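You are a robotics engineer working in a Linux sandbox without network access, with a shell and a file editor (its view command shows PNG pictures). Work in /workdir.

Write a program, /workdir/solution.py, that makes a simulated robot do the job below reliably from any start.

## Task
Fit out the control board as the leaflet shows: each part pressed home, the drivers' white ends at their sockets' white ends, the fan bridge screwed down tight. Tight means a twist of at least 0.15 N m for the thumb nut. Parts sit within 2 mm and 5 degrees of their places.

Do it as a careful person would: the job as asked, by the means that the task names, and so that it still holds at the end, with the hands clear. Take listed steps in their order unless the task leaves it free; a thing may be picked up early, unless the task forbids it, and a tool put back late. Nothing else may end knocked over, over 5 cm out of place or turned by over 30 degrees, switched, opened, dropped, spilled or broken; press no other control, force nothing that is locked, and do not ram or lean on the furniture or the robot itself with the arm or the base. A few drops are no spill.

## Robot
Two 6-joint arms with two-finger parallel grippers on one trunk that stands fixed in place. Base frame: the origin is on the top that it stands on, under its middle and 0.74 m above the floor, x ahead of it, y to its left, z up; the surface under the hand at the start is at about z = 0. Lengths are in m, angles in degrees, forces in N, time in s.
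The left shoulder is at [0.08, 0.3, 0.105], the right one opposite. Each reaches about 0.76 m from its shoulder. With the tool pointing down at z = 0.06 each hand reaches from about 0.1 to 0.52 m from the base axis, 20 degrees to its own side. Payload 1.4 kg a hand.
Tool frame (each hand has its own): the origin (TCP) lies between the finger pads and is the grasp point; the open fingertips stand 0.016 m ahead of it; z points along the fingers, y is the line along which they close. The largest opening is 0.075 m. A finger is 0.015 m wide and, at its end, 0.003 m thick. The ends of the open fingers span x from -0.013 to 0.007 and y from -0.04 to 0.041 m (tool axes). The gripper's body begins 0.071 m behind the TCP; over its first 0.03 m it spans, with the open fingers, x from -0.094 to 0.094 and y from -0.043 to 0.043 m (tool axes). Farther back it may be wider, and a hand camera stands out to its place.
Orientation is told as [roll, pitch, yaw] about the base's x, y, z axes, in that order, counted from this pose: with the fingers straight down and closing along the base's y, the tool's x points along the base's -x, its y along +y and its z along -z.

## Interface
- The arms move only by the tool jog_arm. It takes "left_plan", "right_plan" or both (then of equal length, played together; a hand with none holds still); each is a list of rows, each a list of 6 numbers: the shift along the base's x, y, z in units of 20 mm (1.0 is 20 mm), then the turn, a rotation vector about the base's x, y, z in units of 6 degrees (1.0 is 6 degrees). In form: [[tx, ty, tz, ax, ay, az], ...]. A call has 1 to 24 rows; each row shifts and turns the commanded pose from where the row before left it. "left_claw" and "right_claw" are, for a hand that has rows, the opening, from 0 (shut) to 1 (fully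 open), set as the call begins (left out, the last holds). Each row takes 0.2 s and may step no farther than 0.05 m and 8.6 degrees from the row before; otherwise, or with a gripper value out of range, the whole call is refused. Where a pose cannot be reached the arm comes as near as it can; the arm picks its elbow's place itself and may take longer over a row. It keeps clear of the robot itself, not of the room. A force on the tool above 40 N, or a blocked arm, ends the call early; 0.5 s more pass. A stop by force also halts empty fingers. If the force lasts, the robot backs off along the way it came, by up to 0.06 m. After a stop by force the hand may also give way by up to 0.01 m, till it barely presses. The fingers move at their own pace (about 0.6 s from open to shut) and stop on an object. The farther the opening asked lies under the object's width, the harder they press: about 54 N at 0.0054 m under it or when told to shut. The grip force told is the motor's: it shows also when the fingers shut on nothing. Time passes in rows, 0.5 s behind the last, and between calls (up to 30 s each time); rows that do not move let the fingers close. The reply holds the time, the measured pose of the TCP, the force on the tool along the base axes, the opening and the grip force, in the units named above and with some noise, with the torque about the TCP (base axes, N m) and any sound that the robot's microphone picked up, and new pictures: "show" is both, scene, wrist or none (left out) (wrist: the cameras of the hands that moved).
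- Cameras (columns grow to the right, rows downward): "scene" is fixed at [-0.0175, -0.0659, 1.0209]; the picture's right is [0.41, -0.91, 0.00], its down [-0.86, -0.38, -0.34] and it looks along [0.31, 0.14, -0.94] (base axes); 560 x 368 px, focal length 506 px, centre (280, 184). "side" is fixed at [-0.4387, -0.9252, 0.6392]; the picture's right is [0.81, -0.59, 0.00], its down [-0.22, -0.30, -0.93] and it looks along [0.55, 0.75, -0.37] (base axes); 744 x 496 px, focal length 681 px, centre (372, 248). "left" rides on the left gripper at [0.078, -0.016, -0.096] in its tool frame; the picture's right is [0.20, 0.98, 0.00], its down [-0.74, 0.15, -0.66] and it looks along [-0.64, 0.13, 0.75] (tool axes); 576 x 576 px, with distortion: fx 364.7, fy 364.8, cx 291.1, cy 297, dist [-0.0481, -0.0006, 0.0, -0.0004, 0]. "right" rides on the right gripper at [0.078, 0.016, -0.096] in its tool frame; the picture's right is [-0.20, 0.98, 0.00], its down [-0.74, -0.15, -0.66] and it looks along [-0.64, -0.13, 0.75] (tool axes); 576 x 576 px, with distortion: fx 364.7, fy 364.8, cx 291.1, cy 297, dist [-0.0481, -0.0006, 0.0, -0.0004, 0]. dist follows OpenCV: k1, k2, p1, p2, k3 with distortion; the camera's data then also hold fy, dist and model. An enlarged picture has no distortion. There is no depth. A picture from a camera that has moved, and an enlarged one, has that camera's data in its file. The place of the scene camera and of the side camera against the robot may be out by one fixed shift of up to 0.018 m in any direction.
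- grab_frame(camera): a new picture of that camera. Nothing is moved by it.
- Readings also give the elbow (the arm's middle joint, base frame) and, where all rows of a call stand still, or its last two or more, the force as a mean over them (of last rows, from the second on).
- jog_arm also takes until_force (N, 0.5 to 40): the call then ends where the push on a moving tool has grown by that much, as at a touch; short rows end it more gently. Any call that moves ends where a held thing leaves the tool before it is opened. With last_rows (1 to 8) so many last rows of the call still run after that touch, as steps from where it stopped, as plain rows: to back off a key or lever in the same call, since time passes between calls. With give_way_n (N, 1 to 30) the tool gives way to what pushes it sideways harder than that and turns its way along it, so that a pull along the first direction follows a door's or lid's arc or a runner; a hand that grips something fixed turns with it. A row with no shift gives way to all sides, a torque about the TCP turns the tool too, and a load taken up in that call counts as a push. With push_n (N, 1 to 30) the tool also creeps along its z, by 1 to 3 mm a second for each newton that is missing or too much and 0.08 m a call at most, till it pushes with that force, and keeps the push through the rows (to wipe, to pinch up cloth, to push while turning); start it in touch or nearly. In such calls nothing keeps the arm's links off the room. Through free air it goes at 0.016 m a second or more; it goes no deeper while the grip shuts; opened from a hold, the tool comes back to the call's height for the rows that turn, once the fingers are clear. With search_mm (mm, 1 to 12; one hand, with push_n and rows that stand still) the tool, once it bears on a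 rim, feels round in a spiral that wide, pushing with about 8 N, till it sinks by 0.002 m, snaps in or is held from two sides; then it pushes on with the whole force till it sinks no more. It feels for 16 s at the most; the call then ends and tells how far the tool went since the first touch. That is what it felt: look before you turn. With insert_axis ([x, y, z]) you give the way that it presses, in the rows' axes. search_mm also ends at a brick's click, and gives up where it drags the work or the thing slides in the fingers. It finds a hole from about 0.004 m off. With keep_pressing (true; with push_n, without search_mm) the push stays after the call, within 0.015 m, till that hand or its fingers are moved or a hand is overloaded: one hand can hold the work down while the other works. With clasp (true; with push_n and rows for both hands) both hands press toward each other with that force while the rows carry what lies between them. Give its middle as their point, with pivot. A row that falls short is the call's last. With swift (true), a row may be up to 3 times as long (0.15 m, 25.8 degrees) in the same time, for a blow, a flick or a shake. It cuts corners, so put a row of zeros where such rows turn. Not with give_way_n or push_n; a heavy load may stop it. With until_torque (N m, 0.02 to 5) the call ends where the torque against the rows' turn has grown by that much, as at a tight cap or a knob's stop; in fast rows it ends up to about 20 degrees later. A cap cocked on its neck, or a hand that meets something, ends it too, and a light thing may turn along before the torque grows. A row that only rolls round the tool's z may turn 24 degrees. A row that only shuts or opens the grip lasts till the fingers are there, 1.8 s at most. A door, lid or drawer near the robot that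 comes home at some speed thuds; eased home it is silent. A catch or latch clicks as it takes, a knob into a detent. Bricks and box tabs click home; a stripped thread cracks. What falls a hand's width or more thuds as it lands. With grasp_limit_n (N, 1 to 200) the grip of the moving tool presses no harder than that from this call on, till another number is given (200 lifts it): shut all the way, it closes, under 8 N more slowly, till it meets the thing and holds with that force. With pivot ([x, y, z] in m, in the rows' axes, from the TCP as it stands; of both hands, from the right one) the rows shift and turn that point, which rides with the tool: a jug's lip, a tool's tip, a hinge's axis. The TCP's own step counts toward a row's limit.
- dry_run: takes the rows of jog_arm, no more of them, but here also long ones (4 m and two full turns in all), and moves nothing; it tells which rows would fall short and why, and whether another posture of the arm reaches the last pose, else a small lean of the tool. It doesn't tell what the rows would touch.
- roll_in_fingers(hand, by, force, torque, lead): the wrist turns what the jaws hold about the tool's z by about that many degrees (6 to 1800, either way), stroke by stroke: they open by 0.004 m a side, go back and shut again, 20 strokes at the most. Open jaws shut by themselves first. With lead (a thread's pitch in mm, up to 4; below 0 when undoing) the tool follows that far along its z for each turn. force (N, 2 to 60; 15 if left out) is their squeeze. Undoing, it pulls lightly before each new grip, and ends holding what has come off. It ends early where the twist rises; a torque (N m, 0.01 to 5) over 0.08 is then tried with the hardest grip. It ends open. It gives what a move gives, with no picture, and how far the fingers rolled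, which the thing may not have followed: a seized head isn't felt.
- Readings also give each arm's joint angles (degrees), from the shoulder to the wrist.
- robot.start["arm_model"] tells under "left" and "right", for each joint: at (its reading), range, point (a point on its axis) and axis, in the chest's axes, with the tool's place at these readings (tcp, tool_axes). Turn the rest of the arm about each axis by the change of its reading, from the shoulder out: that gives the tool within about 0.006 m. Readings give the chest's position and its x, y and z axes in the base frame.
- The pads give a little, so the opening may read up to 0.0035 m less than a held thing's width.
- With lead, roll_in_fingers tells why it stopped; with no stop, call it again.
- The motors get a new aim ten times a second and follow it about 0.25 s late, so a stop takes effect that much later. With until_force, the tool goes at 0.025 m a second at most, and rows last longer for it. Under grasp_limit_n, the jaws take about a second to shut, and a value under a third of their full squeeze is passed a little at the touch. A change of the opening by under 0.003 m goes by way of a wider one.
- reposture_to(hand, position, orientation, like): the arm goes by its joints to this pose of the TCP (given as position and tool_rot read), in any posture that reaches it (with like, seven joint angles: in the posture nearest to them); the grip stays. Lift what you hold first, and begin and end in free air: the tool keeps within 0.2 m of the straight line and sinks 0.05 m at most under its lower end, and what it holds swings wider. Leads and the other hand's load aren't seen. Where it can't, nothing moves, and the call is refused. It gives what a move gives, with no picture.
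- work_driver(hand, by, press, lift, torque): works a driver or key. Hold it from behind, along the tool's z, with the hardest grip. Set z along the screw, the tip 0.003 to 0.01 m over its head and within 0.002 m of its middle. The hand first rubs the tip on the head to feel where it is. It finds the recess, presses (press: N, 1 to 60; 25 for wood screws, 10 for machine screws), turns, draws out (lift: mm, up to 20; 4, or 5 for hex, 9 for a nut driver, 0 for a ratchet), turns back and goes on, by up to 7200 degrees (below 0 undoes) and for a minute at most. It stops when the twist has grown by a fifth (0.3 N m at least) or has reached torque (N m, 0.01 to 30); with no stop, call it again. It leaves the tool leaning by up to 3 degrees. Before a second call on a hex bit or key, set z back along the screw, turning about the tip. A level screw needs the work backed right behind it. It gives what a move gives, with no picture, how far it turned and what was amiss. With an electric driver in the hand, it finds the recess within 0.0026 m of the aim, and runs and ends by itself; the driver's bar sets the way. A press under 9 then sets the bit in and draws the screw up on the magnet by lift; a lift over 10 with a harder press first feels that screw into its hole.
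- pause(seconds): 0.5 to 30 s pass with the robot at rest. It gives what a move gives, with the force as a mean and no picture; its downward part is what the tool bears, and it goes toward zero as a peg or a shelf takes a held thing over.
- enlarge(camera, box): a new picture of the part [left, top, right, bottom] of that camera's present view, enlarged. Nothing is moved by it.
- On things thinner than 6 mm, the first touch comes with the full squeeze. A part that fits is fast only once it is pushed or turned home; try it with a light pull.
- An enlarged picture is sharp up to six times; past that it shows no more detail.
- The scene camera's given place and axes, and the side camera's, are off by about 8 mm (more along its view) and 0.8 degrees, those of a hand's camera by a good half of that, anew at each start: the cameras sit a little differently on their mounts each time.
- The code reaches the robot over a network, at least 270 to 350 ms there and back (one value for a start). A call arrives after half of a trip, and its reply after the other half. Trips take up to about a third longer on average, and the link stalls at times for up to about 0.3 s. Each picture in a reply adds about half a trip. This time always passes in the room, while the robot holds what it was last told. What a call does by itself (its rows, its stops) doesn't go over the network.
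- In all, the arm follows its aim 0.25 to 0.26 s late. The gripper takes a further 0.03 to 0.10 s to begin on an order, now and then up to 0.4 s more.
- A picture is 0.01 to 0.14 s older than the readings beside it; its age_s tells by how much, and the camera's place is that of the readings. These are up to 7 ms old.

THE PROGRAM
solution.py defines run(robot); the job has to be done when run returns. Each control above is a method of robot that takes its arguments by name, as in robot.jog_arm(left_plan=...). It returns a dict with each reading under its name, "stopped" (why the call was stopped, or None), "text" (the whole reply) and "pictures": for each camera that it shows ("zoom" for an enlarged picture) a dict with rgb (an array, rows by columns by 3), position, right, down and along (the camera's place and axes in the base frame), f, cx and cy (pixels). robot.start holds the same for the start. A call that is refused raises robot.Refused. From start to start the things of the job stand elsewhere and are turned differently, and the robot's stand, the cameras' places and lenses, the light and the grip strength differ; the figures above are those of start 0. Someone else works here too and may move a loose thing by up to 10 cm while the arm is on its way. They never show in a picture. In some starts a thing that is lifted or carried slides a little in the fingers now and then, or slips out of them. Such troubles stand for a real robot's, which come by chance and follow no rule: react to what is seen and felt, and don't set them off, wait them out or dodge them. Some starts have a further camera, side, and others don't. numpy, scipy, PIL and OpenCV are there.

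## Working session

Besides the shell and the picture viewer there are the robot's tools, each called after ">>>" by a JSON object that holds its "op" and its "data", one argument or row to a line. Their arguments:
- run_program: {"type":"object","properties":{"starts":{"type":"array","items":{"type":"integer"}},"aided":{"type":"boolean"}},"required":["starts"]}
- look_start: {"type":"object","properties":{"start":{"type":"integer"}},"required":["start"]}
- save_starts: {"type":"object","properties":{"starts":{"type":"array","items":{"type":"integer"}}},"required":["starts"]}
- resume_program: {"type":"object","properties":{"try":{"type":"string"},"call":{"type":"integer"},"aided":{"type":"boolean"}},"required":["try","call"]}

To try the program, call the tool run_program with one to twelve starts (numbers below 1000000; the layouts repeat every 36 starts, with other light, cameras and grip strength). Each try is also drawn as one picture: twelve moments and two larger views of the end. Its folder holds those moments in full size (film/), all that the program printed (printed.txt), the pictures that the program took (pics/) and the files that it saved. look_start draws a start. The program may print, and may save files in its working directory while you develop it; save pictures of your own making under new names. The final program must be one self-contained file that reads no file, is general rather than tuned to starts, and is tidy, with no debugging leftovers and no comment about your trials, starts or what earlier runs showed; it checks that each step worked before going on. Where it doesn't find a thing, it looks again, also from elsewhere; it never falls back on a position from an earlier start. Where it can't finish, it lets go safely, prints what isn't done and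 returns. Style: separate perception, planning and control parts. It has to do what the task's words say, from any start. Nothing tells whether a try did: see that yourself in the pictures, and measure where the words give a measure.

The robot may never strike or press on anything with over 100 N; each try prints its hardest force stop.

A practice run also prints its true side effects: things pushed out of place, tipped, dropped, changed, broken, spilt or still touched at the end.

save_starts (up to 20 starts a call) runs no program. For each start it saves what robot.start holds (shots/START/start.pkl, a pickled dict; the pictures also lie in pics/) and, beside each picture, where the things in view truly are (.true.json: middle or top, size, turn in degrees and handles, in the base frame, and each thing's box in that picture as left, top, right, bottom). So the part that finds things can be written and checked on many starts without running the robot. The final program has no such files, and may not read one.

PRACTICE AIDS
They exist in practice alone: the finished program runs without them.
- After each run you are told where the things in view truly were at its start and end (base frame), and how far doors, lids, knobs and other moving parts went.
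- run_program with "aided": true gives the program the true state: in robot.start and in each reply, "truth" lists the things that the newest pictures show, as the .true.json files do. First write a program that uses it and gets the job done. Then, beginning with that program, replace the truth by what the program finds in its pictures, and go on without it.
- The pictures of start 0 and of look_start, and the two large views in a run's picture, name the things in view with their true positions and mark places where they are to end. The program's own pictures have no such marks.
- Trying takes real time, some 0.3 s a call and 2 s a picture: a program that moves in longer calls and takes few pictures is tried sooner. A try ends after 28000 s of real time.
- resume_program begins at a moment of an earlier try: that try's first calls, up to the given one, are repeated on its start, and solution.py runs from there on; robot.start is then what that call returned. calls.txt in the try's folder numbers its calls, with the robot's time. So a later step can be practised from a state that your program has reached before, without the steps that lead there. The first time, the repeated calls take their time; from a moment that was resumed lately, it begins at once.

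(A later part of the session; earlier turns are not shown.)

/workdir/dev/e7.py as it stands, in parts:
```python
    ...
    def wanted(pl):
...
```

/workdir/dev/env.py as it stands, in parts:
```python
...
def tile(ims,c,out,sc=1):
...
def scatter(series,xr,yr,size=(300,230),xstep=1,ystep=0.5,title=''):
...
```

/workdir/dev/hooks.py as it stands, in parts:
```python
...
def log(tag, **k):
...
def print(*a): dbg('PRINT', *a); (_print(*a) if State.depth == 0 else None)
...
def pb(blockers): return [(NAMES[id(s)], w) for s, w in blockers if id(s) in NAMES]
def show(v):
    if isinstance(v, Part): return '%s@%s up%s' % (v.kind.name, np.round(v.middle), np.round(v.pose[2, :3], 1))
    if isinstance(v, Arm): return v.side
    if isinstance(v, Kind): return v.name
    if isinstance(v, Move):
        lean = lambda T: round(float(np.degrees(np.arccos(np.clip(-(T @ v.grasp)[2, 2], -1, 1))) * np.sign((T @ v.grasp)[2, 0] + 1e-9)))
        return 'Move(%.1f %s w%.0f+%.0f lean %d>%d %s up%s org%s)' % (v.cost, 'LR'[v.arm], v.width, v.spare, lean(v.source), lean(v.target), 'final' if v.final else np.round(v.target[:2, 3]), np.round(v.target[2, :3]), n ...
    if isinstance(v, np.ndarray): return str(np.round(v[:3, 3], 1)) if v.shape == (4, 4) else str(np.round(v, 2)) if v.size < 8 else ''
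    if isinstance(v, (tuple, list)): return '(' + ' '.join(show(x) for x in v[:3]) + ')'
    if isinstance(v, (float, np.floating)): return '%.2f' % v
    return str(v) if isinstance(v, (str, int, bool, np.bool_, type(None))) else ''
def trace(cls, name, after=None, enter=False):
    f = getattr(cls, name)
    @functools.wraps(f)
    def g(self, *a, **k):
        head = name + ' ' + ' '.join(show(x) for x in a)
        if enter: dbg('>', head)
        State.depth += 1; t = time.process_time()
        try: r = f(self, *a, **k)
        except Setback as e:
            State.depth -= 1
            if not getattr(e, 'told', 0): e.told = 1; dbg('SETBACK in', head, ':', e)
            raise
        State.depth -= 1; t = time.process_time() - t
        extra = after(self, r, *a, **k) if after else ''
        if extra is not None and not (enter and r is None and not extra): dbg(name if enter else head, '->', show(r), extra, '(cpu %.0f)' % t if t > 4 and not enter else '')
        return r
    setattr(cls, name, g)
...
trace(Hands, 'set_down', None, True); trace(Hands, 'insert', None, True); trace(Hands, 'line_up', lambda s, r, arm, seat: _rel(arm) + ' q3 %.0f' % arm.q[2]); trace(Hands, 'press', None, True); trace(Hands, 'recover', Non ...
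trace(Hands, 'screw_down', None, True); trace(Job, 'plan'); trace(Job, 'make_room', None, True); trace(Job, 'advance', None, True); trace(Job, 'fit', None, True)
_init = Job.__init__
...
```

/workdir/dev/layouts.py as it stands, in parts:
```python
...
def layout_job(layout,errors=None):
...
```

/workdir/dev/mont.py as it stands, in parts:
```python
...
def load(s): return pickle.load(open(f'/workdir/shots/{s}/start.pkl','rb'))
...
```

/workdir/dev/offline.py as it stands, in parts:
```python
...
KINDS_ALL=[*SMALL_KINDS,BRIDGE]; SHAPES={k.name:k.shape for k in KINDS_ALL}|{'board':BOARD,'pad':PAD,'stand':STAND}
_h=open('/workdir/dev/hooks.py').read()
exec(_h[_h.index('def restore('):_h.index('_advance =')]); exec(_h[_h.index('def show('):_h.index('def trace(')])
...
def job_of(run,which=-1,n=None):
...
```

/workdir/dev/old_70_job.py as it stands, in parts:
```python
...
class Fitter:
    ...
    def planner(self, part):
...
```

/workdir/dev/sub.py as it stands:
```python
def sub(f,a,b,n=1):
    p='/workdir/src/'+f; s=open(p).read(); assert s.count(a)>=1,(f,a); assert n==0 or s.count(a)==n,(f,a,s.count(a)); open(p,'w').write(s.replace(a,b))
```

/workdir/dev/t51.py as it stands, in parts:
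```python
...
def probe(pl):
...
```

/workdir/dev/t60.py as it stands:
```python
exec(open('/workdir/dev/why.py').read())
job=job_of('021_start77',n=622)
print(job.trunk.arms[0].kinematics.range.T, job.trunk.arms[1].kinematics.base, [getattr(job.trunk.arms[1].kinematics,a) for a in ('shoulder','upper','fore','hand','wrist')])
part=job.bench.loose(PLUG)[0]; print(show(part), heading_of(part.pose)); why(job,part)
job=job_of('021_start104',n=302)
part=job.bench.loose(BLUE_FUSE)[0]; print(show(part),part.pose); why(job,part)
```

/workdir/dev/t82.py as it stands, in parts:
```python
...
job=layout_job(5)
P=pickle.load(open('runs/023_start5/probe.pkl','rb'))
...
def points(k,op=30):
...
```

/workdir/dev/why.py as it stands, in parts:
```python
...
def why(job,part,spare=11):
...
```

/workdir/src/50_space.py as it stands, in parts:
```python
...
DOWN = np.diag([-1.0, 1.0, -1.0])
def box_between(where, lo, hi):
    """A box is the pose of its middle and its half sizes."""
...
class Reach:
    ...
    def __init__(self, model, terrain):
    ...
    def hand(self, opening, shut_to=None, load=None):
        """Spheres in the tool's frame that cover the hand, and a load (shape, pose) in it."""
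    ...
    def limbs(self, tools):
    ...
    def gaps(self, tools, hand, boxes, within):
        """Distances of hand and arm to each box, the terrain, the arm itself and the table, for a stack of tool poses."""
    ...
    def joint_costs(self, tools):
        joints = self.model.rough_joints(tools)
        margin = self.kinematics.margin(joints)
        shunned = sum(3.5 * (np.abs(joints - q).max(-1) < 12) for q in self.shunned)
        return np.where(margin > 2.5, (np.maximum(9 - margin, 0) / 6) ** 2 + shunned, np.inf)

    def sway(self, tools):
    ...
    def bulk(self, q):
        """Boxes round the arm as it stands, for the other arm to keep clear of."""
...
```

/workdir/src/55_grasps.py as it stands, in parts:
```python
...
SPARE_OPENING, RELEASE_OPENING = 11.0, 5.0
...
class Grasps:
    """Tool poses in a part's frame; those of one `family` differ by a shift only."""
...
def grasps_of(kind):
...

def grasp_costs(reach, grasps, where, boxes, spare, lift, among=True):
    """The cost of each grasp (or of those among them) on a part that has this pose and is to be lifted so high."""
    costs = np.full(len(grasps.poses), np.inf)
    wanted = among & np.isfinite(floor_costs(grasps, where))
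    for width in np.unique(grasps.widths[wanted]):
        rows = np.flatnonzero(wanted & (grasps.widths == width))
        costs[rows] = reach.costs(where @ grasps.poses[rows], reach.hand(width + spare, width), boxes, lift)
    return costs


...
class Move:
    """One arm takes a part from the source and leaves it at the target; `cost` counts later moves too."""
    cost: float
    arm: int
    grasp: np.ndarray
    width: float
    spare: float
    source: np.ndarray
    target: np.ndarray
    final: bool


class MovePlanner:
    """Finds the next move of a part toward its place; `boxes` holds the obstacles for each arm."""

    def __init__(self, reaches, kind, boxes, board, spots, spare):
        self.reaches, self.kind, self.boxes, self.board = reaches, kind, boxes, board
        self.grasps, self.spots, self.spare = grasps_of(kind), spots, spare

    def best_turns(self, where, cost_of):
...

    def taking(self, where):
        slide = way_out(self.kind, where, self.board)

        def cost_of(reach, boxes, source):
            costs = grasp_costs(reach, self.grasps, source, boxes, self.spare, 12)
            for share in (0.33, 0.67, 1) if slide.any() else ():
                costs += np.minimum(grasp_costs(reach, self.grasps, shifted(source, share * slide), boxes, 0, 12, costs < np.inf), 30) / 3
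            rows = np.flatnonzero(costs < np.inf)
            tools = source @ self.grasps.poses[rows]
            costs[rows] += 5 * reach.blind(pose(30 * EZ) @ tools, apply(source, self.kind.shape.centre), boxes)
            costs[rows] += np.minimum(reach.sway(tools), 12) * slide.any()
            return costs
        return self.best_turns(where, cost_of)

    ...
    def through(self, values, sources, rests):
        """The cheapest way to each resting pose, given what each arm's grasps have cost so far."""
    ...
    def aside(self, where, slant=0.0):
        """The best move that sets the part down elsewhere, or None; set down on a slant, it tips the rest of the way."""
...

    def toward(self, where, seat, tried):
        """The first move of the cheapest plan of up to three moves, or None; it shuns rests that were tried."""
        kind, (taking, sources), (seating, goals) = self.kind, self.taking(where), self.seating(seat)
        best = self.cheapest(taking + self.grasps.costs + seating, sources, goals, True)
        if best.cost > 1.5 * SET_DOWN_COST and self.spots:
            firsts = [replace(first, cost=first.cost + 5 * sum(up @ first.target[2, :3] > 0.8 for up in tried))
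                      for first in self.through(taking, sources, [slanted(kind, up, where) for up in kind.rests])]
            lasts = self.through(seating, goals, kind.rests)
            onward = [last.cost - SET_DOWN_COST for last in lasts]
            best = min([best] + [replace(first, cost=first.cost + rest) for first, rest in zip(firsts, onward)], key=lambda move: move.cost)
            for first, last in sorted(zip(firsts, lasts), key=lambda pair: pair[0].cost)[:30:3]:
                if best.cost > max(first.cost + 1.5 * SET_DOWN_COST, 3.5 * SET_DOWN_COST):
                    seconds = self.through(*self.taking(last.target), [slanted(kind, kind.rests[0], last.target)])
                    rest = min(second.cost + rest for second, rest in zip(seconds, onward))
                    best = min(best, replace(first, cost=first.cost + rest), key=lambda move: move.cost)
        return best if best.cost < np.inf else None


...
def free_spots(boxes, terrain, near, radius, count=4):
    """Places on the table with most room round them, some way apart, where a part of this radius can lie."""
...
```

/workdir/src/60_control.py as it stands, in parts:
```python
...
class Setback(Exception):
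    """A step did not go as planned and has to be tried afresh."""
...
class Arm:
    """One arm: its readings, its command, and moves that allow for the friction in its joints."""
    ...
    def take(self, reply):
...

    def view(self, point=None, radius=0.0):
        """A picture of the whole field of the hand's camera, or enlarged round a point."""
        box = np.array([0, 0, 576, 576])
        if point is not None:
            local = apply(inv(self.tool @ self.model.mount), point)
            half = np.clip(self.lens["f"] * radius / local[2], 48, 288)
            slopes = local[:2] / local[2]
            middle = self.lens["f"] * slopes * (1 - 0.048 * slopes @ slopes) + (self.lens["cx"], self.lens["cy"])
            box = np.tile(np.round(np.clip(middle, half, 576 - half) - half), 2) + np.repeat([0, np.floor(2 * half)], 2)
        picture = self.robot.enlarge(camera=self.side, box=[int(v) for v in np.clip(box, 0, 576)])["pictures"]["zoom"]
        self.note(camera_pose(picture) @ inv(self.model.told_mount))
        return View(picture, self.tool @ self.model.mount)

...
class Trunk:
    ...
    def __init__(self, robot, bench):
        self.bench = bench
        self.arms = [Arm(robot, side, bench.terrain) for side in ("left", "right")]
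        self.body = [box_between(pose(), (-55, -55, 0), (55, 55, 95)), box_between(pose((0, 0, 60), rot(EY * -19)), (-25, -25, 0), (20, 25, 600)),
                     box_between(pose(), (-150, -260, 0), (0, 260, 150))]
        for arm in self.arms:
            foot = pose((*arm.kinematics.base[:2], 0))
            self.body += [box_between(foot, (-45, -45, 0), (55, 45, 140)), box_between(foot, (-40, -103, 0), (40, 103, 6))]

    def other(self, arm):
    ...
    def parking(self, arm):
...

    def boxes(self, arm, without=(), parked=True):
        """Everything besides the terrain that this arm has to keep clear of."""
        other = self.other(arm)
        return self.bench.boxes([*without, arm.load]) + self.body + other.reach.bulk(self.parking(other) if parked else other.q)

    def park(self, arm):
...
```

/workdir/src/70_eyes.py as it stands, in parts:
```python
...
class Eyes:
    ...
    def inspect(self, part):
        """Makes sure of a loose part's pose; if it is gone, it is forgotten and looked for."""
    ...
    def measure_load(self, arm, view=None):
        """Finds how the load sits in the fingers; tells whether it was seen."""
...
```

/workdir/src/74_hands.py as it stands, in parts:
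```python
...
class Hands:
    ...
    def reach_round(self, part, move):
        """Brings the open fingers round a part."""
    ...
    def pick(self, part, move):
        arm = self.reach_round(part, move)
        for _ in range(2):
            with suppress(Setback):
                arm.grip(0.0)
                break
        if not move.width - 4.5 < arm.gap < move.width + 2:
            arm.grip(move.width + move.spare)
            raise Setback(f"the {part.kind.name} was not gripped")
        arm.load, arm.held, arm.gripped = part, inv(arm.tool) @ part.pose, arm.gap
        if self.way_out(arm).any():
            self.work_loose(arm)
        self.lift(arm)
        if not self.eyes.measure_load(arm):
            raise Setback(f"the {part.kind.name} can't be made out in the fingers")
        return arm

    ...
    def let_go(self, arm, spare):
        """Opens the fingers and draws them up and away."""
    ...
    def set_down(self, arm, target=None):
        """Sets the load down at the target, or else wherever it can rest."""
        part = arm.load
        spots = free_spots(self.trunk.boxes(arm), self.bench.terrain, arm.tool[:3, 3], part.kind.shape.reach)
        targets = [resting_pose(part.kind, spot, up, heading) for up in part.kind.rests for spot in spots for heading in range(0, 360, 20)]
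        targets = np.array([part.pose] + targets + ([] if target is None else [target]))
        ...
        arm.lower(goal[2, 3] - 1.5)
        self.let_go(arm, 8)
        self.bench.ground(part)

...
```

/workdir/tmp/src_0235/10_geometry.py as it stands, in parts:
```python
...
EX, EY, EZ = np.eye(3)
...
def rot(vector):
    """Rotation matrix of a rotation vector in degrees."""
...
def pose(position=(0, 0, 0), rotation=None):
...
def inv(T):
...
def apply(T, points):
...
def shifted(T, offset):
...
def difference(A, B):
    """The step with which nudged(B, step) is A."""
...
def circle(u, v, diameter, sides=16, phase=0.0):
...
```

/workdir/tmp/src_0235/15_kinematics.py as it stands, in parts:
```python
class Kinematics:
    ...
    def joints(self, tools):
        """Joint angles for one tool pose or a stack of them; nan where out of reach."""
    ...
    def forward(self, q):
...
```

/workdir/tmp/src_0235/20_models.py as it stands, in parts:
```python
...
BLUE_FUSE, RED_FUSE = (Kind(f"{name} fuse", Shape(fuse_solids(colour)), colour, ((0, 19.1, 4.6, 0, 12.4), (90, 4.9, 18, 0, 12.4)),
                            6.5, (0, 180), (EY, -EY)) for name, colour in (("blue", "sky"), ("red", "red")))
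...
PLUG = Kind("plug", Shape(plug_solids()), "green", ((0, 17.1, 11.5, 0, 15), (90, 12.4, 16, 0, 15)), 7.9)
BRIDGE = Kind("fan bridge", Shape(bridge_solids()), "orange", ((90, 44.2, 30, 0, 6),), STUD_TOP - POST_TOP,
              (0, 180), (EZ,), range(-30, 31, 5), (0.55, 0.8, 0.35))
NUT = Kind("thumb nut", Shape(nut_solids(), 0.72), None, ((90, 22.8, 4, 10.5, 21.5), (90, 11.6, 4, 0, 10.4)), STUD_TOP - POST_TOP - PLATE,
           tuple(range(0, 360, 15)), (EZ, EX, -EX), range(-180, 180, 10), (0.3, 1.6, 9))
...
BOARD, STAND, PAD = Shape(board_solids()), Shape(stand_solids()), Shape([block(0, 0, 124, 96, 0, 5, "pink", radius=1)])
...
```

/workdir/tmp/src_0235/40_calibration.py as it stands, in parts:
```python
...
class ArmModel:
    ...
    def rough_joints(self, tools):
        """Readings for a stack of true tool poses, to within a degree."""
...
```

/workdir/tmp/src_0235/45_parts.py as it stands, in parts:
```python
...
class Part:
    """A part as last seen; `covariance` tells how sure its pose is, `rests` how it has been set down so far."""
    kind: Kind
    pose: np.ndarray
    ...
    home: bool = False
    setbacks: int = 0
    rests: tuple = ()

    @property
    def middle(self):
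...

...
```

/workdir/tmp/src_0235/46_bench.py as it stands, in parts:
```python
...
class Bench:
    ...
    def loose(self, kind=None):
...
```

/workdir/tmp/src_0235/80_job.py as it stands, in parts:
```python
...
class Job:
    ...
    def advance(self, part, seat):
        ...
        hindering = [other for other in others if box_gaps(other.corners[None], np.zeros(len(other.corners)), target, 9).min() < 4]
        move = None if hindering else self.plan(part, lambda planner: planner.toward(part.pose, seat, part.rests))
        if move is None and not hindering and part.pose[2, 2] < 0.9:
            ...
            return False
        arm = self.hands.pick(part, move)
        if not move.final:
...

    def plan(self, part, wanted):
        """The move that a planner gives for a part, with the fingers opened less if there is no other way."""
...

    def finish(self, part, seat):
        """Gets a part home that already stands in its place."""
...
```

```bash
cd /workdir; cat > dev/t83.py <<'E'
__name__='x'; exec(open('/workdir/dev/t82.py').read())
body=np.array(["robot's body" in p[3] for p in P]); use=ok|body
F=[];D=[]
for k in range(len(P)):
    r=job.trunk.arms[side[k]].reach; pts,rad=points(k); b=r.kinematics.base*(1,1,0); pts=pts-b; lim=r.kinematics.limbs(tools[k][None])[0]-b
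    rho=np.hypot(pts[:,0],pts[:,1])-rad
    F.append([np.min(np.where((pts[:,2]>a)&(pts[:,2]<=a+20),rho,999)) for a in range(0,200,20)])
    up=lim[1]-lim[0]; fs=pts-lim[0]; sh=np.clip(fs@up/r.kinematics.upper**2,0,1); d=np.linalg.norm(fs-sh[:,None]*up,axis=1)-rad
    D.append([np.min(np.where((sh>=a)&(sh<=a+.2),d,999)) for a in np.arange(0,.6,.2)])
F,D=np.array(F),np.array(D)
print(F[ok].min(0).round(),D[ok].min(0).round()); print(np.sort(F[ok],0)[3].round(),np.sort(D[ok],0)[3].round())
un=use&~ok&(F>np.sort(F[ok],0)[1]).all(1)&(D[:,:2]>(42,33)).all(1)
print(un.sum(),(use&~ok).sum())
for k in np.flatnonzero(un): print(P[k][4][0],tools[k,:3,3].round(),Q[k].round(),F[k].round(),D[k].round(),P[k][3].split('short by')[1][:22])
ims=[scatter([(Q[use&ok][:,[a,b]],(0,160,0)),(Q[un][:,[a,b]],(0,0,255))],xr,yr,(480,400),10,10,t) for a,b,xr,yr,t in ((1,2,(-60,30),(110,175),'q2 q3'),(0,1,(-95,95),(-60,30),'q1 q2'),(3,2,(-30,90),(110,175),'q4 q3'))]
tile(ims,3,'tmp/a.png')
E
python3 dev/t83.py | sed 's/  */ /g; s/\. / /g; s/999/-/g'
```

```text
[49 48 49 57 56 57 49 48 42 16.] [39 26 50.]
[65 57 59 60 58 59 58 54 49 48.] [ 41 37 100.]
44 151
r [ 106 -196 30.] [ 39 -18 145 62 82 42.] [ 94 91 88 83 75 78 114 107 97 -.] [ 56 - -.] 0.007 m and 0.0 degre
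r [ 167 -143 20.] [ 62 -43 160 27 101 15.] [181 76 59 59 124 81 95 109 - -.] [ 54 - -.] 0.088 m and 17.0 degr
l [114 205 48.] [109 -25 148 69 107 -53.] [- 86 79 72 67 59 58 - 90 93.] [ 42 97 -.] 0.033 m and 18.0 degr
r [ 164 -252 44.] [ 85 -4 148 67 117 -37.] [- 85 77 74 69 64 111 111 83 79.] [ 49 71 -.] 0.015 m and 8.0 degre
r [ 112 -215 32.] [110 3 144 66 110 -28.] [ 82 79 75 70 70 78 - 68 66 63.] [ 53 53 -.] 0.045 m and 21.0 degr
r [103 195 27.] [ 84 24 109 -2 86 -3.] [497 339 340 357 368 379 406 388 - -.] [- 316 324.] 0.014 m and 2.0 degre
r [ 108 -199 33.] [ 30 -4 141 66 75 32.] [ 93 91 89 86 85 92 141 107 101 109.] [ 66 89 -.] 0.007 m and 1.0 degre
r [ 85 -152 25.] [ 26 -10 154 54 58 60.] [ 95 93 84 85 84 87 - 122 149 -.] [ 69 146 -.] 0.007 m and 1.0 degre
l [150 91 27.] [ 69 -33 156 19 94 5.] [226 212 76 79 97 112 127 158 142 -.] [ 69 - -.] 0.026 m and 6.0 degre
l [137 339 45.] [-57 -19 144 69 82 29.] [- 66 66 63 62 61 66 78 67 79.] [ 42 69 -.] 0.009 m and 3.0 degre
l [ 89 198 41.] [ 16 -8 148 67 67 37.] [- 81 76 70 66 59 109 106 95 108.] [ 44 87 -.] 0.038 m and 5.0 degre
l [169 245 29.] [ 70 -28 153 71 133 112.] [106 88 77 61 61 61 64 72 - -.] [ 42 - -.] 0.003 m and 1.0 degre
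r [ 75 -225 31.] [ 57 15 135 73 83 8.] [ 59 55 68 86 105 119 145 75 76 77.] [ 76 44 -.] 0.057 m and 10.0 degr
l [147 221 43.] [ 87 -32 151 67 105 -68.] [- 90 77 71 61 61 60 77 78 119.] [ 42 127 -.] 0.012 m and 7.0 degre
r [ 136 -363 41.] [-83 5 139 71 72 24.] [- 78 77 77 79 92 144 132 99 102.] [ 62 78 -.] 0.006 m and 2.0 degre
r [128 102 19.] [ 88 47 65 74 97 -47.] [388 386 383 378 374 376 339 334 - -.] [- - -.] 0.005 m and 1.0 degre
r [ 159 -146 20.] [ 70 -46 161 30 110 27.] [171 75 74 72 81 92 114 100 - -.] [ 60 - -.] 0.09 m and 16.0 degre
l [ 86 193 23.] [ 77 -36 151 67 76 -95.] [ 90 86 79 71 63 63 62 75 75 -.] [ 44 - -.] 0.054 m and 28.0 degr
r [ 86 -151 17.] [ 71 -32 152 49 69 -61.] [131 121 110 94 88 102 113 114 109 -.] [ 69 - -.] 0.014 m and 5.0 degre
l [179 321 49.] [-72 -15 151 67 62 47.] [- 88 74 66 62 63 61 - 99 103.] [ 46 101 -.] 0.009 m and 5.0 degre
l [122 199 20.] [ 51 -36 152 61 70 -80.] [ 96 89 80 75 66 65 93 85 82 -.] [ 46 - -.] 0.011 m and 4.0 degre
l [104 362 37.] [-86 2 140 70 80 15.] [ 62 54 59 67 74 93 139 66 66 67.] [ 58 54 -.] 0.03 m and 10.0 degre
r [ 195 -128 25.] [ 60 -44 165 14 105 14.] [214 77 76 86 96 107 132 114 - -.] [ 77 - -.] 0.047 m and 11.0 degr
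r [ 83 -160 30.] [ 34 -10 148 59 65 54.] [120 108 101 92 91 90 122 128 130 149.] [ 74 144 -.] 0.006 m and 1.0 degre
l [80 82 30.] [ 95 -46 165 15 107 16.] [219 80 79 87 96 106 129 112 - -.] [ 77 - -.] 0.176 m and 38.0 degr
l [160 190 24.] [ 91 -33 158 56 111 -89.] [119 71 64 64 63 78 77 116 153 -.] [ 47 - -.] 0.044 m and 29.0 degr
l [111 206 25.] [ 83 15 131 70 100 -13.] [ 86 87 98 108 122 182 163 79 75 -.] [ 98 35 -.] 0.015 m and 5.0 degre
l [ 73 178 18.] [ 48 -13 147 58 76 48.] [101 97 89 86 79 81 122 112 130 -.] [ 62 - -.] 0.037 m and 2.0 degre
r [ 136 -216 18.] [ 67 -30 151 68 117 109.] [ 92 87 80 74 67 66 69 78 82 -.] [ 49 - -.] 0.012 m and 2.0 degre
l [159 227 22.] [ 94 -9 153 58 117 -48.] [ 85 80 74 68 67 100 107 94 93 -.] [ 52 89 -.] 0.028 m and 15.0 degr
l [114 92 22.] [ 67 -45 165 15 75 -15.] [ 76 57 59 84 94 105 129 112 - -.] [ 69 - -.] 0.132 m and 35.0 degr
l [100 203 39.] [ 10 -6 148 67 67 36.] [- 79 74 67 59 63 110 106 93 108.] [ 43 85 -.] 0.028 m and 4.0 degre
l [109 383 27.] [-103 -4 145 65 74 29.] [ 76 74 71 69 69 76 126 94 88 97.] [ 51 86 -.] 0.038 m and 16.0 degr
r [ 114 -194 23.] [ 53 -34 150 62 97 81.] [100 95 89 81 72 72 88 88 87 -.] [ 53 - -.] 0.016 m and 1.0 degre
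l [ 78 -173 70.] [70 59 48 85 44 72.] [- 434 428 426 425 424 423 - 463 461.] [- - -.] 0.006 m and 0.0 degre
r [ 163 -199 18.] [ 82 -31 156 56 106 -87.] [110 83 75 70 70 84 147 84 153 -.] [ 54 - -.] 0.035 m and 22.0 degr
l [118 357 39.] [-80 8 138 72 78 15.] [152 59 61 68 78 99 - 131 78 81.] [ 61 61 -.] 0.017 m and 6.0 degre
r [ 113 -365 32.] [-100 10 142 69 73 19.] [ 65 63 63 63 71 84 124 87 88 90.] [ 55 65 -.] 0.037 m and 15.0 degr
r [ 123 -353 40.] [-61 -3 139 70 83 13.] [- 62 68 73 83 90 99 58 58 58.] [ 48 49 -.] 0.004 m and 1.0 degre
r [ 126 -404 23.] [-87 -30 151 61 83 72.] [100 96 87 82 73 73 90 91 - -.] [ 54 - -.] 0.029 m and 14.0 degr
l [ 93 150 27.] [ 50 -43 157 49 52 -64.] [142 71 71 74 74 87 94 91 82 -.] [ 57 - -.] 0.016 m and 5.0 degre
r [ 84 -102 17.] [ 88 -50 166 20 99 9.] [ 77 53 53 66 78 90 118 100 - -.] [ 61 - -.] 0.174 m and 40.0 degr
l [101 221 25.] [ 34 6 138 67 80 16.] [ 67 69 75 82 94 104 - 78 78 -.] [ 62 63 -.] 0.006 m and 1.0 degre
l [148 336 22.] [ 22 6 142 65 107 -24.] [ 74 73 73 74 76 138 125 58 55 -.] [ 47 42 -.] 0.004 m and 1.0 degre
```

View /workdir/tmp/a.png

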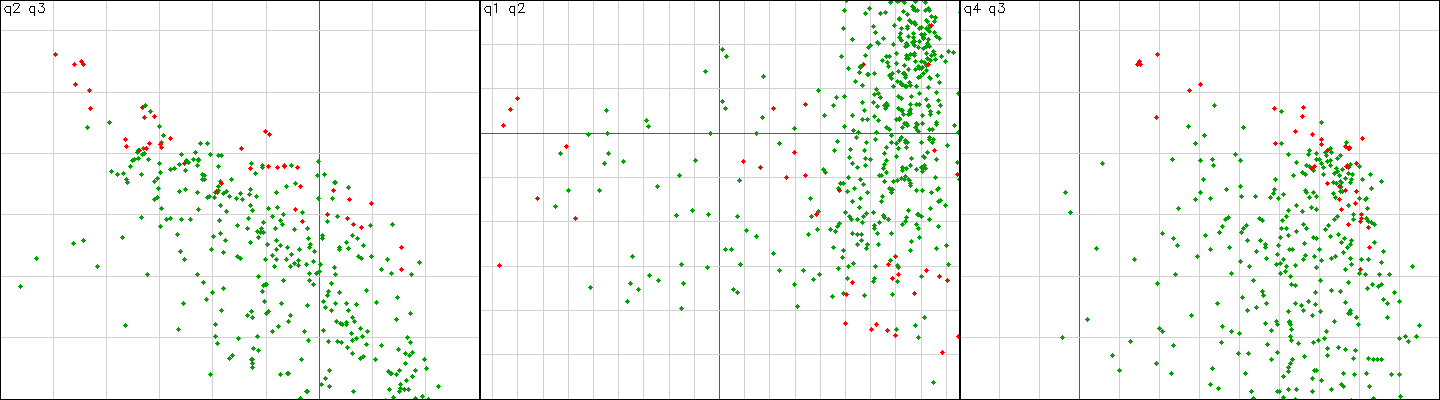

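```bash
cd /workdir; cat > dev/t84.py <<'E'
exec(open('/workdir/dev/layouts.py').read())
job=layout_job(5)
P=[(p[0],p[3],1,75) for p in pickle.load(open('runs/022_start5/probe.pkl','rb'))]+[(p[0],p[3],int(p[4]=='right'),30) for p in pickle.load(open('runs/023_start5/probe.pkl','rb'))]
P=[p for p in P if 'no clear' not in p[1] or "robot's body" in p[1]]
ok=np.array(['no clear' not in p[1] for p in P]); first=np.array([p[3]==75 for p in P])
for mode in ('actual','full'):
    rows=[]
    for t,_,s,op in P:
        r=job.trunk.arms[s].reach; f=pose((*r.kinematics.base[:2],0))
        boxes=[box_between(f,(-30,-30,0),(30,30,100)),box_between(f,(-30,-100,0),(30,100,6)),box_between(f,(-30,-100,0),(30,100,20))]
        g=r.gaps(t[None],r.hand(op if mode=='actual' else 75),boxes,60)[0]; rows.append(np.r_[g[[0,1,2,4]],r.kinematics.joints(t)[2]])
    R=np.array(rows)
    for nm,m in (('p1',first),('p2',~first)):
        print(mode,nm,'ok mins',np.sort(R[ok&m],0)[[0,2]].round()[:,:4].ravel(),R[ok&m,4].max().round())
    s=np.minimum(np.minimum(R[:,0],R[:,1]+8),R[:,3])
    print([(a,int((ok&(s>=a)&(s<a+5)).sum()),int((~ok&(s>=a)&(s<a+5)).sum())) for a in range(-10,40,5)])
E
python3 dev/t84.py; python3 dev/t60.py 2>&1 | head -3 | cut -c1-400
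```

```text
actual p1 ok mins [ 3.  5.  0. -6.  5.  6.  3.  0.] 152.0
actual p2 ok mins [ 6.  3. -0. -8. 16.  7.  5. -1.] 158.0
[(-10, 3, 81), (-5, 3, 86), (0, 13, 72), (5, 27, 39), (10, 23, 17), (15, 26, 9), (20, 6, 9), (25, 11, 2), (30, 7, 2), (35, 6, 0)]
full p1 ok mins [ 3.  5.  0. -6.  5.  6.  3.  0.] 152.0
full p2 ok mins [ -8.  -1.  -8. -10.  -0.   4.  -2.  -7.] 158.0
[(-10, 6, 86), (-5, 10, 80), (0, 19, 64), (5, 26, 29), (10, 25, 11), (15, 19, 7), (20, 4, 5), (25, 12, 1), (30, 10, 2), (35, 6, 0)]
[[-148.  -88.    2.  -88.    2. -118.]
 [ 173.  118.  175.   88.  178.  118.]] [  60.1 -300.2  104.9] [np.float64(20.000999975001257), np.float64(263.99403402349833), np.float64(252.26773475813354), np.float64(73.93143384238422), array([ -44.08,   -0.  , -166.35])]
plug@[ 127. -319.   12.] up[ 0. -0.  1.] 83.4754679999169
```

```bash
cd /workdir; python3 - <<'E'
exec(open('/workdir/dev/sub.py').read())
sub('50_space.py','''        shunned = sum(3.5 * (np.abs(joints - q).max(-1) < 12) for q in self.shunned)
        return np.where(margin > 2.5, (np.maximum(9 - margin, 0) / 6) ** 2 + shunned, np.inf)''',
'''        shunned = sum(3.5 * (np.abs(joints - q).max(-1) < 12) for q in self.shunned)
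        folded = np.maximum(joints[..., 2] - 140, 0) / 10
        return np.where((margin > 2.5) & (folded < 1.7), (np.maximum(9 - margin, 0) / 6) ** 2 + folded ** 2 + shunned, np.inf)''')
sub('55_grasps.py','''def grasp_costs(reach, grasps, where, boxes, spare, lift, among=True):''','''def pinches_of(kind, where):
    """Rough grasps from above, across a part in any direction, for when its faces can't be had."""
    corners, body = apply(where, kind.shape.corners), apply(where, EZ * np.mean(kind.holds[0][3:]))
    bottom, top = corners[:, 2].min(), corners[:, 2].max()
    pad = np.array([(x, 0, z) for z in range(4, 17) for x in np.linspace(-6, 5, 12)])
    rows = []
    for heading, lean, depth in itertools.product(range(0, 360, 10), range(-50, 51, 5), {min(top - bottom - 0.8, d) for d in (7, 13)}):
        R = rot(EZ * heading) @ rot(EY * lean) @ DOWN
        across, points = corners @ R[:, 1], pad @ R.T
        lowest = points[:, 2].min()
        origin = (body - points[points[:, 2] < lowest + depth].mean(0)) * (1, 1, 0) + EZ * (top - depth - lowest)
        origin += R[:, 1] * ((across.max() + across.min()) / 2 - origin @ R[:, 1])
        skew = np.degrees(np.arccos(min(np.abs(R[:, 1] @ where[:3, :3]).max(), 1)))
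        if np.ptp(across) < 50:
            rows.append((inv(where) @ pose(origin, R), np.ceil(np.ptp(across)), (skew / 20) ** 2 + (lean / 40) ** 2 + 10 / depth, len(rows)))
    return Grasps(*(np.array(column) for column in zip(*rows)))


def grasp_costs(reach, grasps, where, boxes, spare, lift, among=True, comfort=6.0):''')
sub('55_grasps.py','''reach.hand(width + spare, width), boxes, lift)''','''reach.hand(width + spare, width), boxes, lift, comfort)''')
sub('55_grasps.py','''    target: np.ndarray
    final: bool
''','''    target: np.ndarray
    final: bool
    rough: bool = False
''')
sub('55_grasps.py','''    def __init__(self, reaches, kind, boxes, board, spots, spare):
        self.reaches, self.kind, self.boxes, self.board = reaches, kind, boxes, board
        self.grasps, self.spots, self.spare = grasps_of(kind), spots, spare
''','''    def __init__(self, reaches, kind, grasps, boxes, board, spots, spare):
        self.reaches, self.kind, self.grasps, self.boxes = reaches, kind, grasps, boxes
        self.board, self.spots, self.spare = board, spots, spare
''')
sub('55_grasps.py','''    def taking(self, where):''','''    def taking(self, where, comfort=6.0):''')
sub('55_grasps.py','''            costs = grasp_costs(reach, self.grasps, source, boxes, self.spare, 12)''','''            costs = grasp_costs(reach, self.grasps, source, boxes, self.spare, 12, comfort=comfort)''')
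sub('55_grasps.py','''    def toward(self, where, seat, tried):''','''    def clear_away(self, where, possible):
        """A rough move that takes the part, as it lies, to where there is more room; `possible` vets each arm's tool poses."""
        costs, sources = self.taking(where, 16)
        vetted, ranks = np.full(costs.shape, np.inf), (costs + self.grasps.costs).ravel()
        for arm, k in zip(*np.unravel_index(np.argsort(ranks)[:min(np.isfinite(ranks).sum(), 100)], costs.shape)):
            if np.isfinite(vetted).sum() < 4 and possible(arm, sources[arm, k] @ self.grasps.poses[k]):
                vetted[arm, k] = costs[arm, k]
        moves = [move for move in self.through(vetted, sources, [where[2, :3]]) if move.cost < np.inf] if self.spots else []
        regular = MovePlanner(self.reaches, self.kind, grasps_of(self.kind), self.boxes, self.board, [], SPARE_OPENING)

        def ease(move):
            return np.sum(np.exp(-(regular.taking(move.target)[0] + regular.grasps.costs) / 3))
        moves = sorted(moves, key=lambda move: move.cost)[:12]
        return replace(min(moves, key=lambda move: move.cost - np.log(ease(move) + 1e-9)), rough=True) if moves else None

    def toward(self, where, seat, tried):''')
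sub('60_control.py','''    def view(self, point=None, radius=0.0):''','''    def has_room(self, tool):
        """Whether the arm keeps clear of the robot's body at a tool pose and over it; where it is folded up, the robot is asked."""
        for q in self.model.rough_joints(np.array([tool, shifted(tool, EZ * 35)])):
            if q[2] > 128:
                row = difference(self.kinematics.forward(q), self.command) / self.ROW
                with suppress(self.robot.Refused):
                    if "no clear posture" in self.robot.dry_run(**{self.side + "_plan": [row.tolist()]})["text"]:
                        return False
        return True

    def view(self, point=None, radius=0.0):''')
sub('60_control.py','''        for arm in self.arms:
            foot = pose((*arm.kinematics.base[:2], 0))
            self.body += [box_between(foot, (-45, -45, 0), (55, 45, 140)), box_between(foot, (-40, -103, 0), (40, 103, 6))]
''','''        self.feet = [pose((*arm.kinematics.base[:2], 0)) for arm in self.arms]
        self.body += [box_between(foot, (-38, -103, 0), (38, 103, 6)) for foot in self.feet]
        bench.terrain.take([], [apply(foot, np.c_[circle(0, 0, 220), np.zeros(len(circle(0, 0, 220)))]) for foot in self.feet])
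''')
sub('60_control.py','''    def boxes(self, arm, without=(), parked=True):
        """Everything besides the terrain that this arm has to keep clear of."""
        other = self.other(arm)
        return self.bench.boxes([*without, arm.load]) + self.body + other.reach.bulk(self.parking(other) if parked else other.q)
''','''    def boxes(self, arm, without=(), parked=True, snug=False):
        """Everything besides the terrain that this arm has to keep clear of; the feet with room to spare, or snug."""
        other = self.other(arm)
        feet = [box_between(foot, *(((-30, -30, 0), (30, 30, 100)) if snug else ((-45, -45, 0), (55, 45, 140)))) for foot in self.feet]
        return self.bench.boxes([*without, arm.load]) + self.body + feet + other.reach.bulk(self.parking(other) if parked else other.q)
''')
sub('45_parts.py','''    """A part as last seen; `covariance` tells how sure its pose is, `rests` how it has been set down so far."""''',
'''    """A part as last seen.

    `covariance` tells how sure its pose is, `misses` how often in a row it could not be taken,
    and `rests` how it has been set down so far.
    """''')
sub('45_parts.py','''    setbacks: int = 0
''','''    setbacks: int = 0
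    misses: int = 0
''')
sub('74_hands.py','''        arm = self.reach_round(part, move)
''','''        part.misses += 1
        arm = self.reach_round(part, move)
''')
sub('74_hands.py','''        if not move.width - 4.5 < arm.gap < move.width + 2:''','''        if not (1 if move.rough else move.width - 4.5) < arm.gap < move.width + 2:''')
sub('74_hands.py','''        if not self.eyes.measure_load(arm):
            raise Setback(f"the {part.kind.name} can't be made out in the fingers")
        return arm''','''        if not self.eyes.measure_load(arm) and not move.rough:
            raise Setback(f"the {part.kind.name} can't be made out in the fingers")
        part.misses = 0
        return arm''')
sub('74_hands.py','''        self.let_go(arm, 8)
''','''        self.let_go(arm, 10)
''')
s=open('src/80_job.py').read()
a=s.index('        move = None if hindering else self.plan(part'); b=s.index('        arm = self.hands.pick(part, move)')
s=s[:a]+'''        move = None if hindering else self.next_move(part, seat)
        if move is None:
            part, move = self.room_for(part, seat, hindering or others)
'''+s[b:]
a=s.index('    def plan(self, part, wanted):'); b=s.index('    def finish(self')
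s=s[:a]+'''    def planners(self, part, rough):
        """Planners for a part: with the fingers opened wide, then less."""
        boxes = [self.trunk.boxes(arm, [part], snug=rough) for arm in self.trunk.arms]
        spots = free_spots(boxes[0], self.bench.terrain, part.middle, part.kind.shape.reach)
        grasps = pinches_of(part.kind, part.pose) if rough else grasps_of(part.kind)
        return [MovePlanner([arm.reach for arm in self.trunk.arms], part.kind, grasps, boxes, self.bench.board, spots, spare)
                for spare in (SPARE_OPENING, RELEASE_OPENING)]

    def possible(self, side, tool):
        return self.trunk.arms[side].has_room(tool)

    def plan(self, part, wanted, rough=False):
        """The first move that one of a part's planners gives and for which the arm has room, or None."""
        moves = (wanted(planner) for planner in self.planners(part, rough))
        return next((move for move in moves if move and self.possible(move.arm, move.source @ move.grasp)), None)

    def plan_clearing(self, part):
        return self.plan(part, lambda planner: planner.clear_away(part.pose, self.possible), rough=True)

    def next_move(self, part, seat):
        """A move that gets a part on toward its place, or None."""
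        move = self.plan_clearing(part) if part.misses % 3 == 2 else None
        move = move or self.plan(part, lambda planner: planner.toward(part.pose, seat, part.rests))
        if move is None and part.pose[2, 2] < 0.9:
            move = self.plan(part, lambda planner: planner.aside(part.pose, 0.45))
        return move

    def room_for(self, part, seat, others):
        """Which part to set aside, and how: the nearest to this part or to its place, or else the part itself."""
        def distance(other):
            return min(np.linalg.norm(other.middle - point) for point in (part.middle, seat[:3, 3])) - other.kind.shape.reach

        for other in sorted(others, key=distance):
            if distance(other) < 45 + part.kind.shape.reach:
                self.eyes.inspect(other)
                if move := self.plan(other, lambda planner: planner.aside(other.pose)) or self.plan_clearing(other):
                    return other, move
        if move := self.plan_clearing(part):
            return part, move
        raise Setback(f"there is no way to take the {part.kind.name}")

'''+s[b:]
open('src/80_job.py','w').write(s)
h=open('dev/hooks.py').read()
h=h.replace("trace(Job, 'make_room', None, True)","trace(Job, 'room_for', None, True); trace(Arm, 'has_room', lambda s, r, t: None if r else str(np.round(s.model.rough_joints(t))))")
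h=h.replace("'Move(%.1f %s","('Rough' if v.rough else '') + 'Move(%.1f %s")
open('dev/hooks.py','w').write(h)
E
grep -n "def circle" -A6 src/10_geometry.py; grep -n "trunk.body" src/*.py
```

```text
100:def circle(u, v, diameter, sides=16, phase=0.0):
101-    angles = np.radians(phase) + np.arange(sides) * 2 * np.pi / sides
102-    return np.c_[u + diameter / 2 * np.cos(angles), v + diameter / 2 * np.sin(angles)]
103-
104-
105-def block(x, y, width, depth, bottom, top, material, **options):
106-    return Solid(rectangle(x, y, width, depth), 2, bottom, top, material, **options)
src/70_eyes.py:86:        boxes = [box for each in self.trunk.arms for box in each.reach.limb_boxes(each.q, 32)[:1]] + self.trunk.body[:2]
```

```bash
cd /workdir; python3 - <<'E'
exec(open('/workdir/dev/sub.py').read())
sub('60_control.py','''[apply(foot, np.c_[circle(0, 0, 220), np.zeros(len(circle(0, 0, 220)))]) for foot in self.feet]''','''[circle(*foot[:2, 3], 220) for foot in self.feet]''')
E
cat > dev/t85.py <<'E'
exec(open('/workdir/dev/layouts.py').read())
Arm.has_room=lambda s,t:True
def test(job,part):
    t0=time.process_time(); m=job.plan_clearing(part)
    pl=job.planners(part,True)[0]; c=pl.taking(part.pose,16)[0]+pl.grasps.costs
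    print(show(part),show(m),'n',np.isfinite(c).sum(),'cpu %.0f'%(time.process_time()-t0))
    if m: print('    q',job.trunk.arms[m.arm].model.rough_joints(m.source@m.grasp).round(),'tips',apply(m.source@m.grasp,[(-6,0,16),(5,0,16)]).round(1).tolist())
for layout,kind,x in ((5,PLUG,130),(8,BLUE_FUSE,133),(29,BLUE_FUSE,146),(11,BLUE_FUSE,241),(32,BLUE_FUSE,327),(32,BLUE_FUSE,484),(31,BLUE_FUSE,547),(5,BRIDGE,555),(5,NUT,186)):
    job=layout_job(layout); part=min(job.bench.loose(kind),key=lambda p:abs(p.middle[0]-x)); test(job,part)
job=job_of('021_start77',n=622); job.bench.terrain.take([],[circle(60,-300,220)]); test(job,job.bench.loose(PLUG)[0])
job=job_of('021_start104',n=302); test(job,job.bench.loose(BLUE_FUSE)[0]); why(job,job.bench.loose(BLUE_FUSE)[0])
E
python3 - <<'E'
h=open('/workdir/dev/hooks.py').read()
print(h[h.index('def show('):h.index('def trace(')][:900])
E
python3 dev/t85.py 2>&1 | cut -c1-250
```

```text
def show(v):
    if isinstance(v, Part): return '%s@%s up%s' % (v.kind.name, np.round(v.middle), np.round(v.pose[2, :3], 1))
    if isinstance(v, Arm): return v.side
    if isinstance(v, Kind): return v.name
    if isinstance(v, Move):
        lean = lambda T: round(float(np.degrees(np.arccos(np.clip(-(T @ v.grasp)[2, 2], -1, 1))) * np.sign((T @ v.grasp)[2, 0] + 1e-9)))
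        return ('Rough' if v.rough else '') + 'Move(%.1f %s w%.0f+%.0f lean %d>%d %s up%s org%s)' % (v.cost, 'LR'[v.arm], v.width, v.spare, lean(v.source), lean(v.target), 'final' if v.final else np.round(v.target[:2, 3]), np.round(v.target[2, :3]), np.round(inv(v.grasp)[:3, 3], 1))
    if isinstance(v, np.ndarray): return str(np.round(v[:3, 3], 1)) if v.shape == (4, 4) else str(np.round(v, 2)) if v.size < 8 else ''
    if isinstance(v, (tuple, list)): return '(' + ' '.join(show(x) for x in v[:3]) + ')'
    if isinstance(
plug@[ 130. -317.   11.] up[0. 0. 1.] RoughMove(10.6 R w17+11 lean 35>35 [ 445. -255.] up[ 0. -0.  1.] org[-6.3  0.  18.2]) n 54 cpu 16
    q [-58.   2. 143.  67.  78.  18.] tips [[129.9, -318.0, 9.9], [128.4, -309.1, 16.2]]
blue fuse@[ 133. -227.    2.] up[0.  1.  0.1] RoughMove(13.9 R w21+11 lean 15>15 [ 172. -119.] up[0. 1. 0.] org[ 4.1 -1.1 17.4]) n 192 cpu 1
    q [ 33.  -6. 141.  60.  87.  13.] tips [[139.6, -223.9, 0.8], [129.6, -227.6, 3.6]]
blue fuse@[ 146. -285.    2.] up[0.  1.  0.1] RoughMove(13.8 R w21+11 lean 20>20 [172. -74.] up[0. 1. 0.] org[ 3.5 -0.8 18.1]) n 56 cpu 1
    q [-12.  -6. 143.  62.  84.  17.] tips [[152.1, -288.0, 0.8], [143.1, -282.8, 4.6]]
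blue fuse@[ 241. -140.    2.] up[0.  1.  0.1] RoughMove(13.9 R w20+11 lean -5>-5 [178.  46.] up[0. 1. 0.] org[ 0.1 -3.1 15.1]) n 130 cpu 1
    q [ 47.   1. 128.  48.  86. -53.] tips [[239.8, -134.0, 1.8], [241.7, -144.8, 0.8]]
blue fuse@[ 327. -205.    6.] up[0.  1.  0.1] None n 0 cpu 1
blue fuse@[484. -46.   2.] up[0.  1.  0.1] RoughMove(13.2 R w20+11 lean -10>-10 [ 173. -103.] up[0. 1. 0.] org[ 6.3  0.2 14.4]) n 254 cpu 2
    q [30. 58. 41. 73. 96. 39.] tips [[493.3, -47.8, 2.7], [482.6, -45.9, 0.8]]
blue fuse@[ 547. -326.    2.] up[0.  1.  0.1] RoughMove(13.2 R w21+11 lean -5>-5 [172. -59.] up[0. 1. 0.] org[ 0.3  3.1 15.1]) n 242 cpu 2
    q [ -6.  52.  53.  76.  95. 104.] tips [[544.7, -331.8, 1.8], [548.5, -321.5, 0.8]]
Traceback (most recent call last):
  File "/workdir/dev/t85.py", line 9, in <module>
    job=layout_job(layout); part=min(job.bench.loose(kind),key=lambda p:abs(p.middle[0]-x)); test(job,part)
                                                                                             ~~~~^^^^^^^^^^
  File "/workdir/dev/t85.py", line 4, in test
    t0=time.process_time(); m=job.plan_clearing(part)
                              ~~~~~~~~~~~~~~~~~^^^^^^
  File "/workdir/src/80_job.py", line 106, in plan_clearing
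    return self.plan(part, lambda planner: planner.clear_away(part.pose, self.possible), rough=True)
           ~~~~~~~~~^^^^^^^^^^^^^^^^^^^^^^^^^^^^^^^^^^^^^^^^^^^^^^^^^^^^^^^^^^^^^^^^^^^^^^^^^^^^^^^^
  File "/workdir/src/80_job.py", line 102, in plan
    moves = (wanted(planner) for planner in self.planners(part, rough))
                                            ~~~~~~~~~~~~~^^^^^^^^^^^^^
  File "/workdir/src/80_job.py", line 93, in planners
    grasps = pinches_of(part.kind, part.pose) if rough else grasps_of(part.kind)
             ~~~~~~~~~~^^^^^^^^^^^^^^^^^^^^^^
  File "/workdir/src/55_grasps.py", line 65, in pinches_of
    return Grasps(*(np.array(column) for column in zip(*rows)))
TypeError: Grasps.__init__() missing 4 required positional arguments: 'poses', 'widths', 'costs', and 'family'
```

```bash
cd /workdir; python3 - <<'E'
exec(open('/workdir/dev/sub.py').read())
sub('55_grasps.py','''    rows = []
    for heading, lean, depth in''','''    rows, along = [], where[:3, np.abs(where[2, :3]).argmin()]
    for heading, lean, depth in''')
sub('55_grasps.py','''        R = rot(EZ * heading) @ rot(EY * lean) @ DOWN
        across''','''        R = rot(EZ * (heading + np.degrees(np.arctan2(along[1], along[0])))) @ rot(EY * lean) @ DOWN
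        across''')
sub('55_grasps.py','np.ptp(across) < 50','np.ptp(across) < 60')
E
sed -i 's/for layout,kind,x in (.*(32,BLUE_FUSE,327),/for layout,kind,x in ((32,BLUE_FUSE,327),/; s/(32,BLUE_FUSE,484),(31,BLUE_FUSE,547),//' dev/t85.py; cat >> dev/t85.py <<'E'
p=job.bench.loose(RED_FUSE)[0]; test(job,p); why(job,p); print(np.round(inv(job.bench.fixtures[STAND])@p.pose,1))
E
python3 dev/t85.py 2>&1 | cut -c1-250
```

```text
blue fuse@[ 327. -205.    6.] up[0.  1.  0.1] None n 0 cpu 2
fan bridge@[555. 233.   7.] up[0. 0. 1.] None n 34 cpu 0
thumb nut@[186.  60.  11.] up[0. 0. 1.] RoughMove(9.2 L w23+11 lean 0>0 [175.  -0.] up[ 0. -0.  1.] org[-0.5 -0.  24.2]) n 2736 cpu 82
    q [  71.    2.  127.   52.   90. -105.] tips [[180.5, 59.6, 8.2], [191.5, 60.4, 8.2]]
plug@[ 127. -319.   12.] up[ 0. -0.  1.] RoughMove(14.9 R w20+11 lean 20>20 [ 175. -210.] up[ 0. -0.  1.] org[-5.3  0.2 25.1]) n 6 cpu 24
    q [-46. -15. 145.  68.  85.  24.] tips [[128.3, -322.2, 16.4], [124.2, -312.7, 20.2]]
blue fuse@[482. -45.   2.] up[ 0.  -1.   0.1] RoughMove(13.2 R w20+11 lean -15>-15 [172. 120.] up[ 0. -1.  0.] org[ 0.6  3.  15.7]) n 188 cpu 2
    q [ 30.  51.  56.  62.  76. -47.] tips [[482.9, -38.6, 3.6], [480.8, -49.0, 0.8]]
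left 0 grasps 13912 floor ok 40 joints ok 0 best margin -30.3 [  44.   40.   86.   34.  100. -148.]
left 1 grasps 13912 floor ok 45 joints ok 2 best margin 20.2 [39. 65. 31. 68. 95. 27.]
   w 19.1 n 2 free 0 best [('terrain', np.float64(4.5)), ('table', np.float64(0.0))] [39. 65. 31. 68. 95. 27.]
      blockers [('table', 2)]
right 0 grasps 13912 floor ok 40 joints ok 0 best margin -11.3 [  41.   34.   94.   36.  107. -129.]
right 1 grasps 13912 floor ok 45 joints ok 10 best margin 32.8 [ 32.  47.  64.  55. 101.  43.]
   w 19.1 n 10 free 0 best [('terrain', np.float64(4.5)), ('table', np.float64(0.0))] [ 32.  47.  64.  55. 101.  43.]
      blockers [('terrain', 8), ('table', 7)]
red fuse@[ 325. -206.    8.] up[-0.  -1.   0.1] RoughMove(14.4 R w21+11 lean -5>-5 [ 178. -106.] up[-0. -1.  0.] org[-6.3  1.2 15.5]) n 202 cpu 2
    q [ 24.   7. 122.  51.  82. -88.] tips [[324.3, -202.9, 6.8], [328.4, -213.0, 5.8]]
left 0 grasps 13912 floor ok 418 joints ok 0 best margin -56.6 [  62.   64.   32.   80.   88. -175.]
left 1 grasps 13912 floor ok 429 joints ok 85 best margin 80.0 [62. 38. 92.  2. 92.  3.]
   w 19.1 n 85 free 0 best [('[ 316. -260.    2.][70. 48.  2.]', np.float64(-0.4)), ('table', np.float64(4.6))] [62. 66. 29. 62. 90.  4.]
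      blockers [('[ 316. -260.    2.][70. 48.  2.]', 85), ('table', 1)]
right 0 grasps 13912 floor ok 418 joints ok 350 best margin 43.7 [ 45.  15. 128.  44. 121. -74.]
   w 19.1 n 350 free 13 best [('[ 316. -260.    2.][70. 48.  2.]', np.float64(1.4))] [ 27.   4. 125.  49.  87. -95.]
      blockers [('[348. -14.  15.][90. 57.  1.]', 35), ('[348. -14.   3.][98. 62.  3.]', 15), ('[316. -80.  21.][12.  8.  6.]', 6), ('[ 316. -260.    2.][70. 48.  2.]', 335), ('[ 338. -232.   10.][12.  8.  5.]', 3), ('table', 34)]
right 1 grasps 13912 floor ok 429 joints ok 429 best margin 42.3 [ 18.   5. 124.  46. 101.  76.]
   w 19.1 n 429 free 14 best [('[ 316. -260.    2.][70. 48.  2.]', np.float64(1.4)), ('[ 338. -232.   10.][12.  8.  5.]', np.float64(4.8))] [ 10.   9. 120.  50.  87.  68.]
      blockers [('[ 316. -260.    2.][70. 48.  2.]', 412), ('[ 341. -284.   10.][12.  8.  5.]', 32), ('[ 338. -232.   10.][12.  8.  5.]', 118), ('table', 37)]
[[ -0.5  -0.1  -0.9  56.3]
 [  0.9  -0.1  -0.5 -11.3]
 [ -0.   -1.    0.1   7.3]
 [  0.    0.    0.    1. ]]
```

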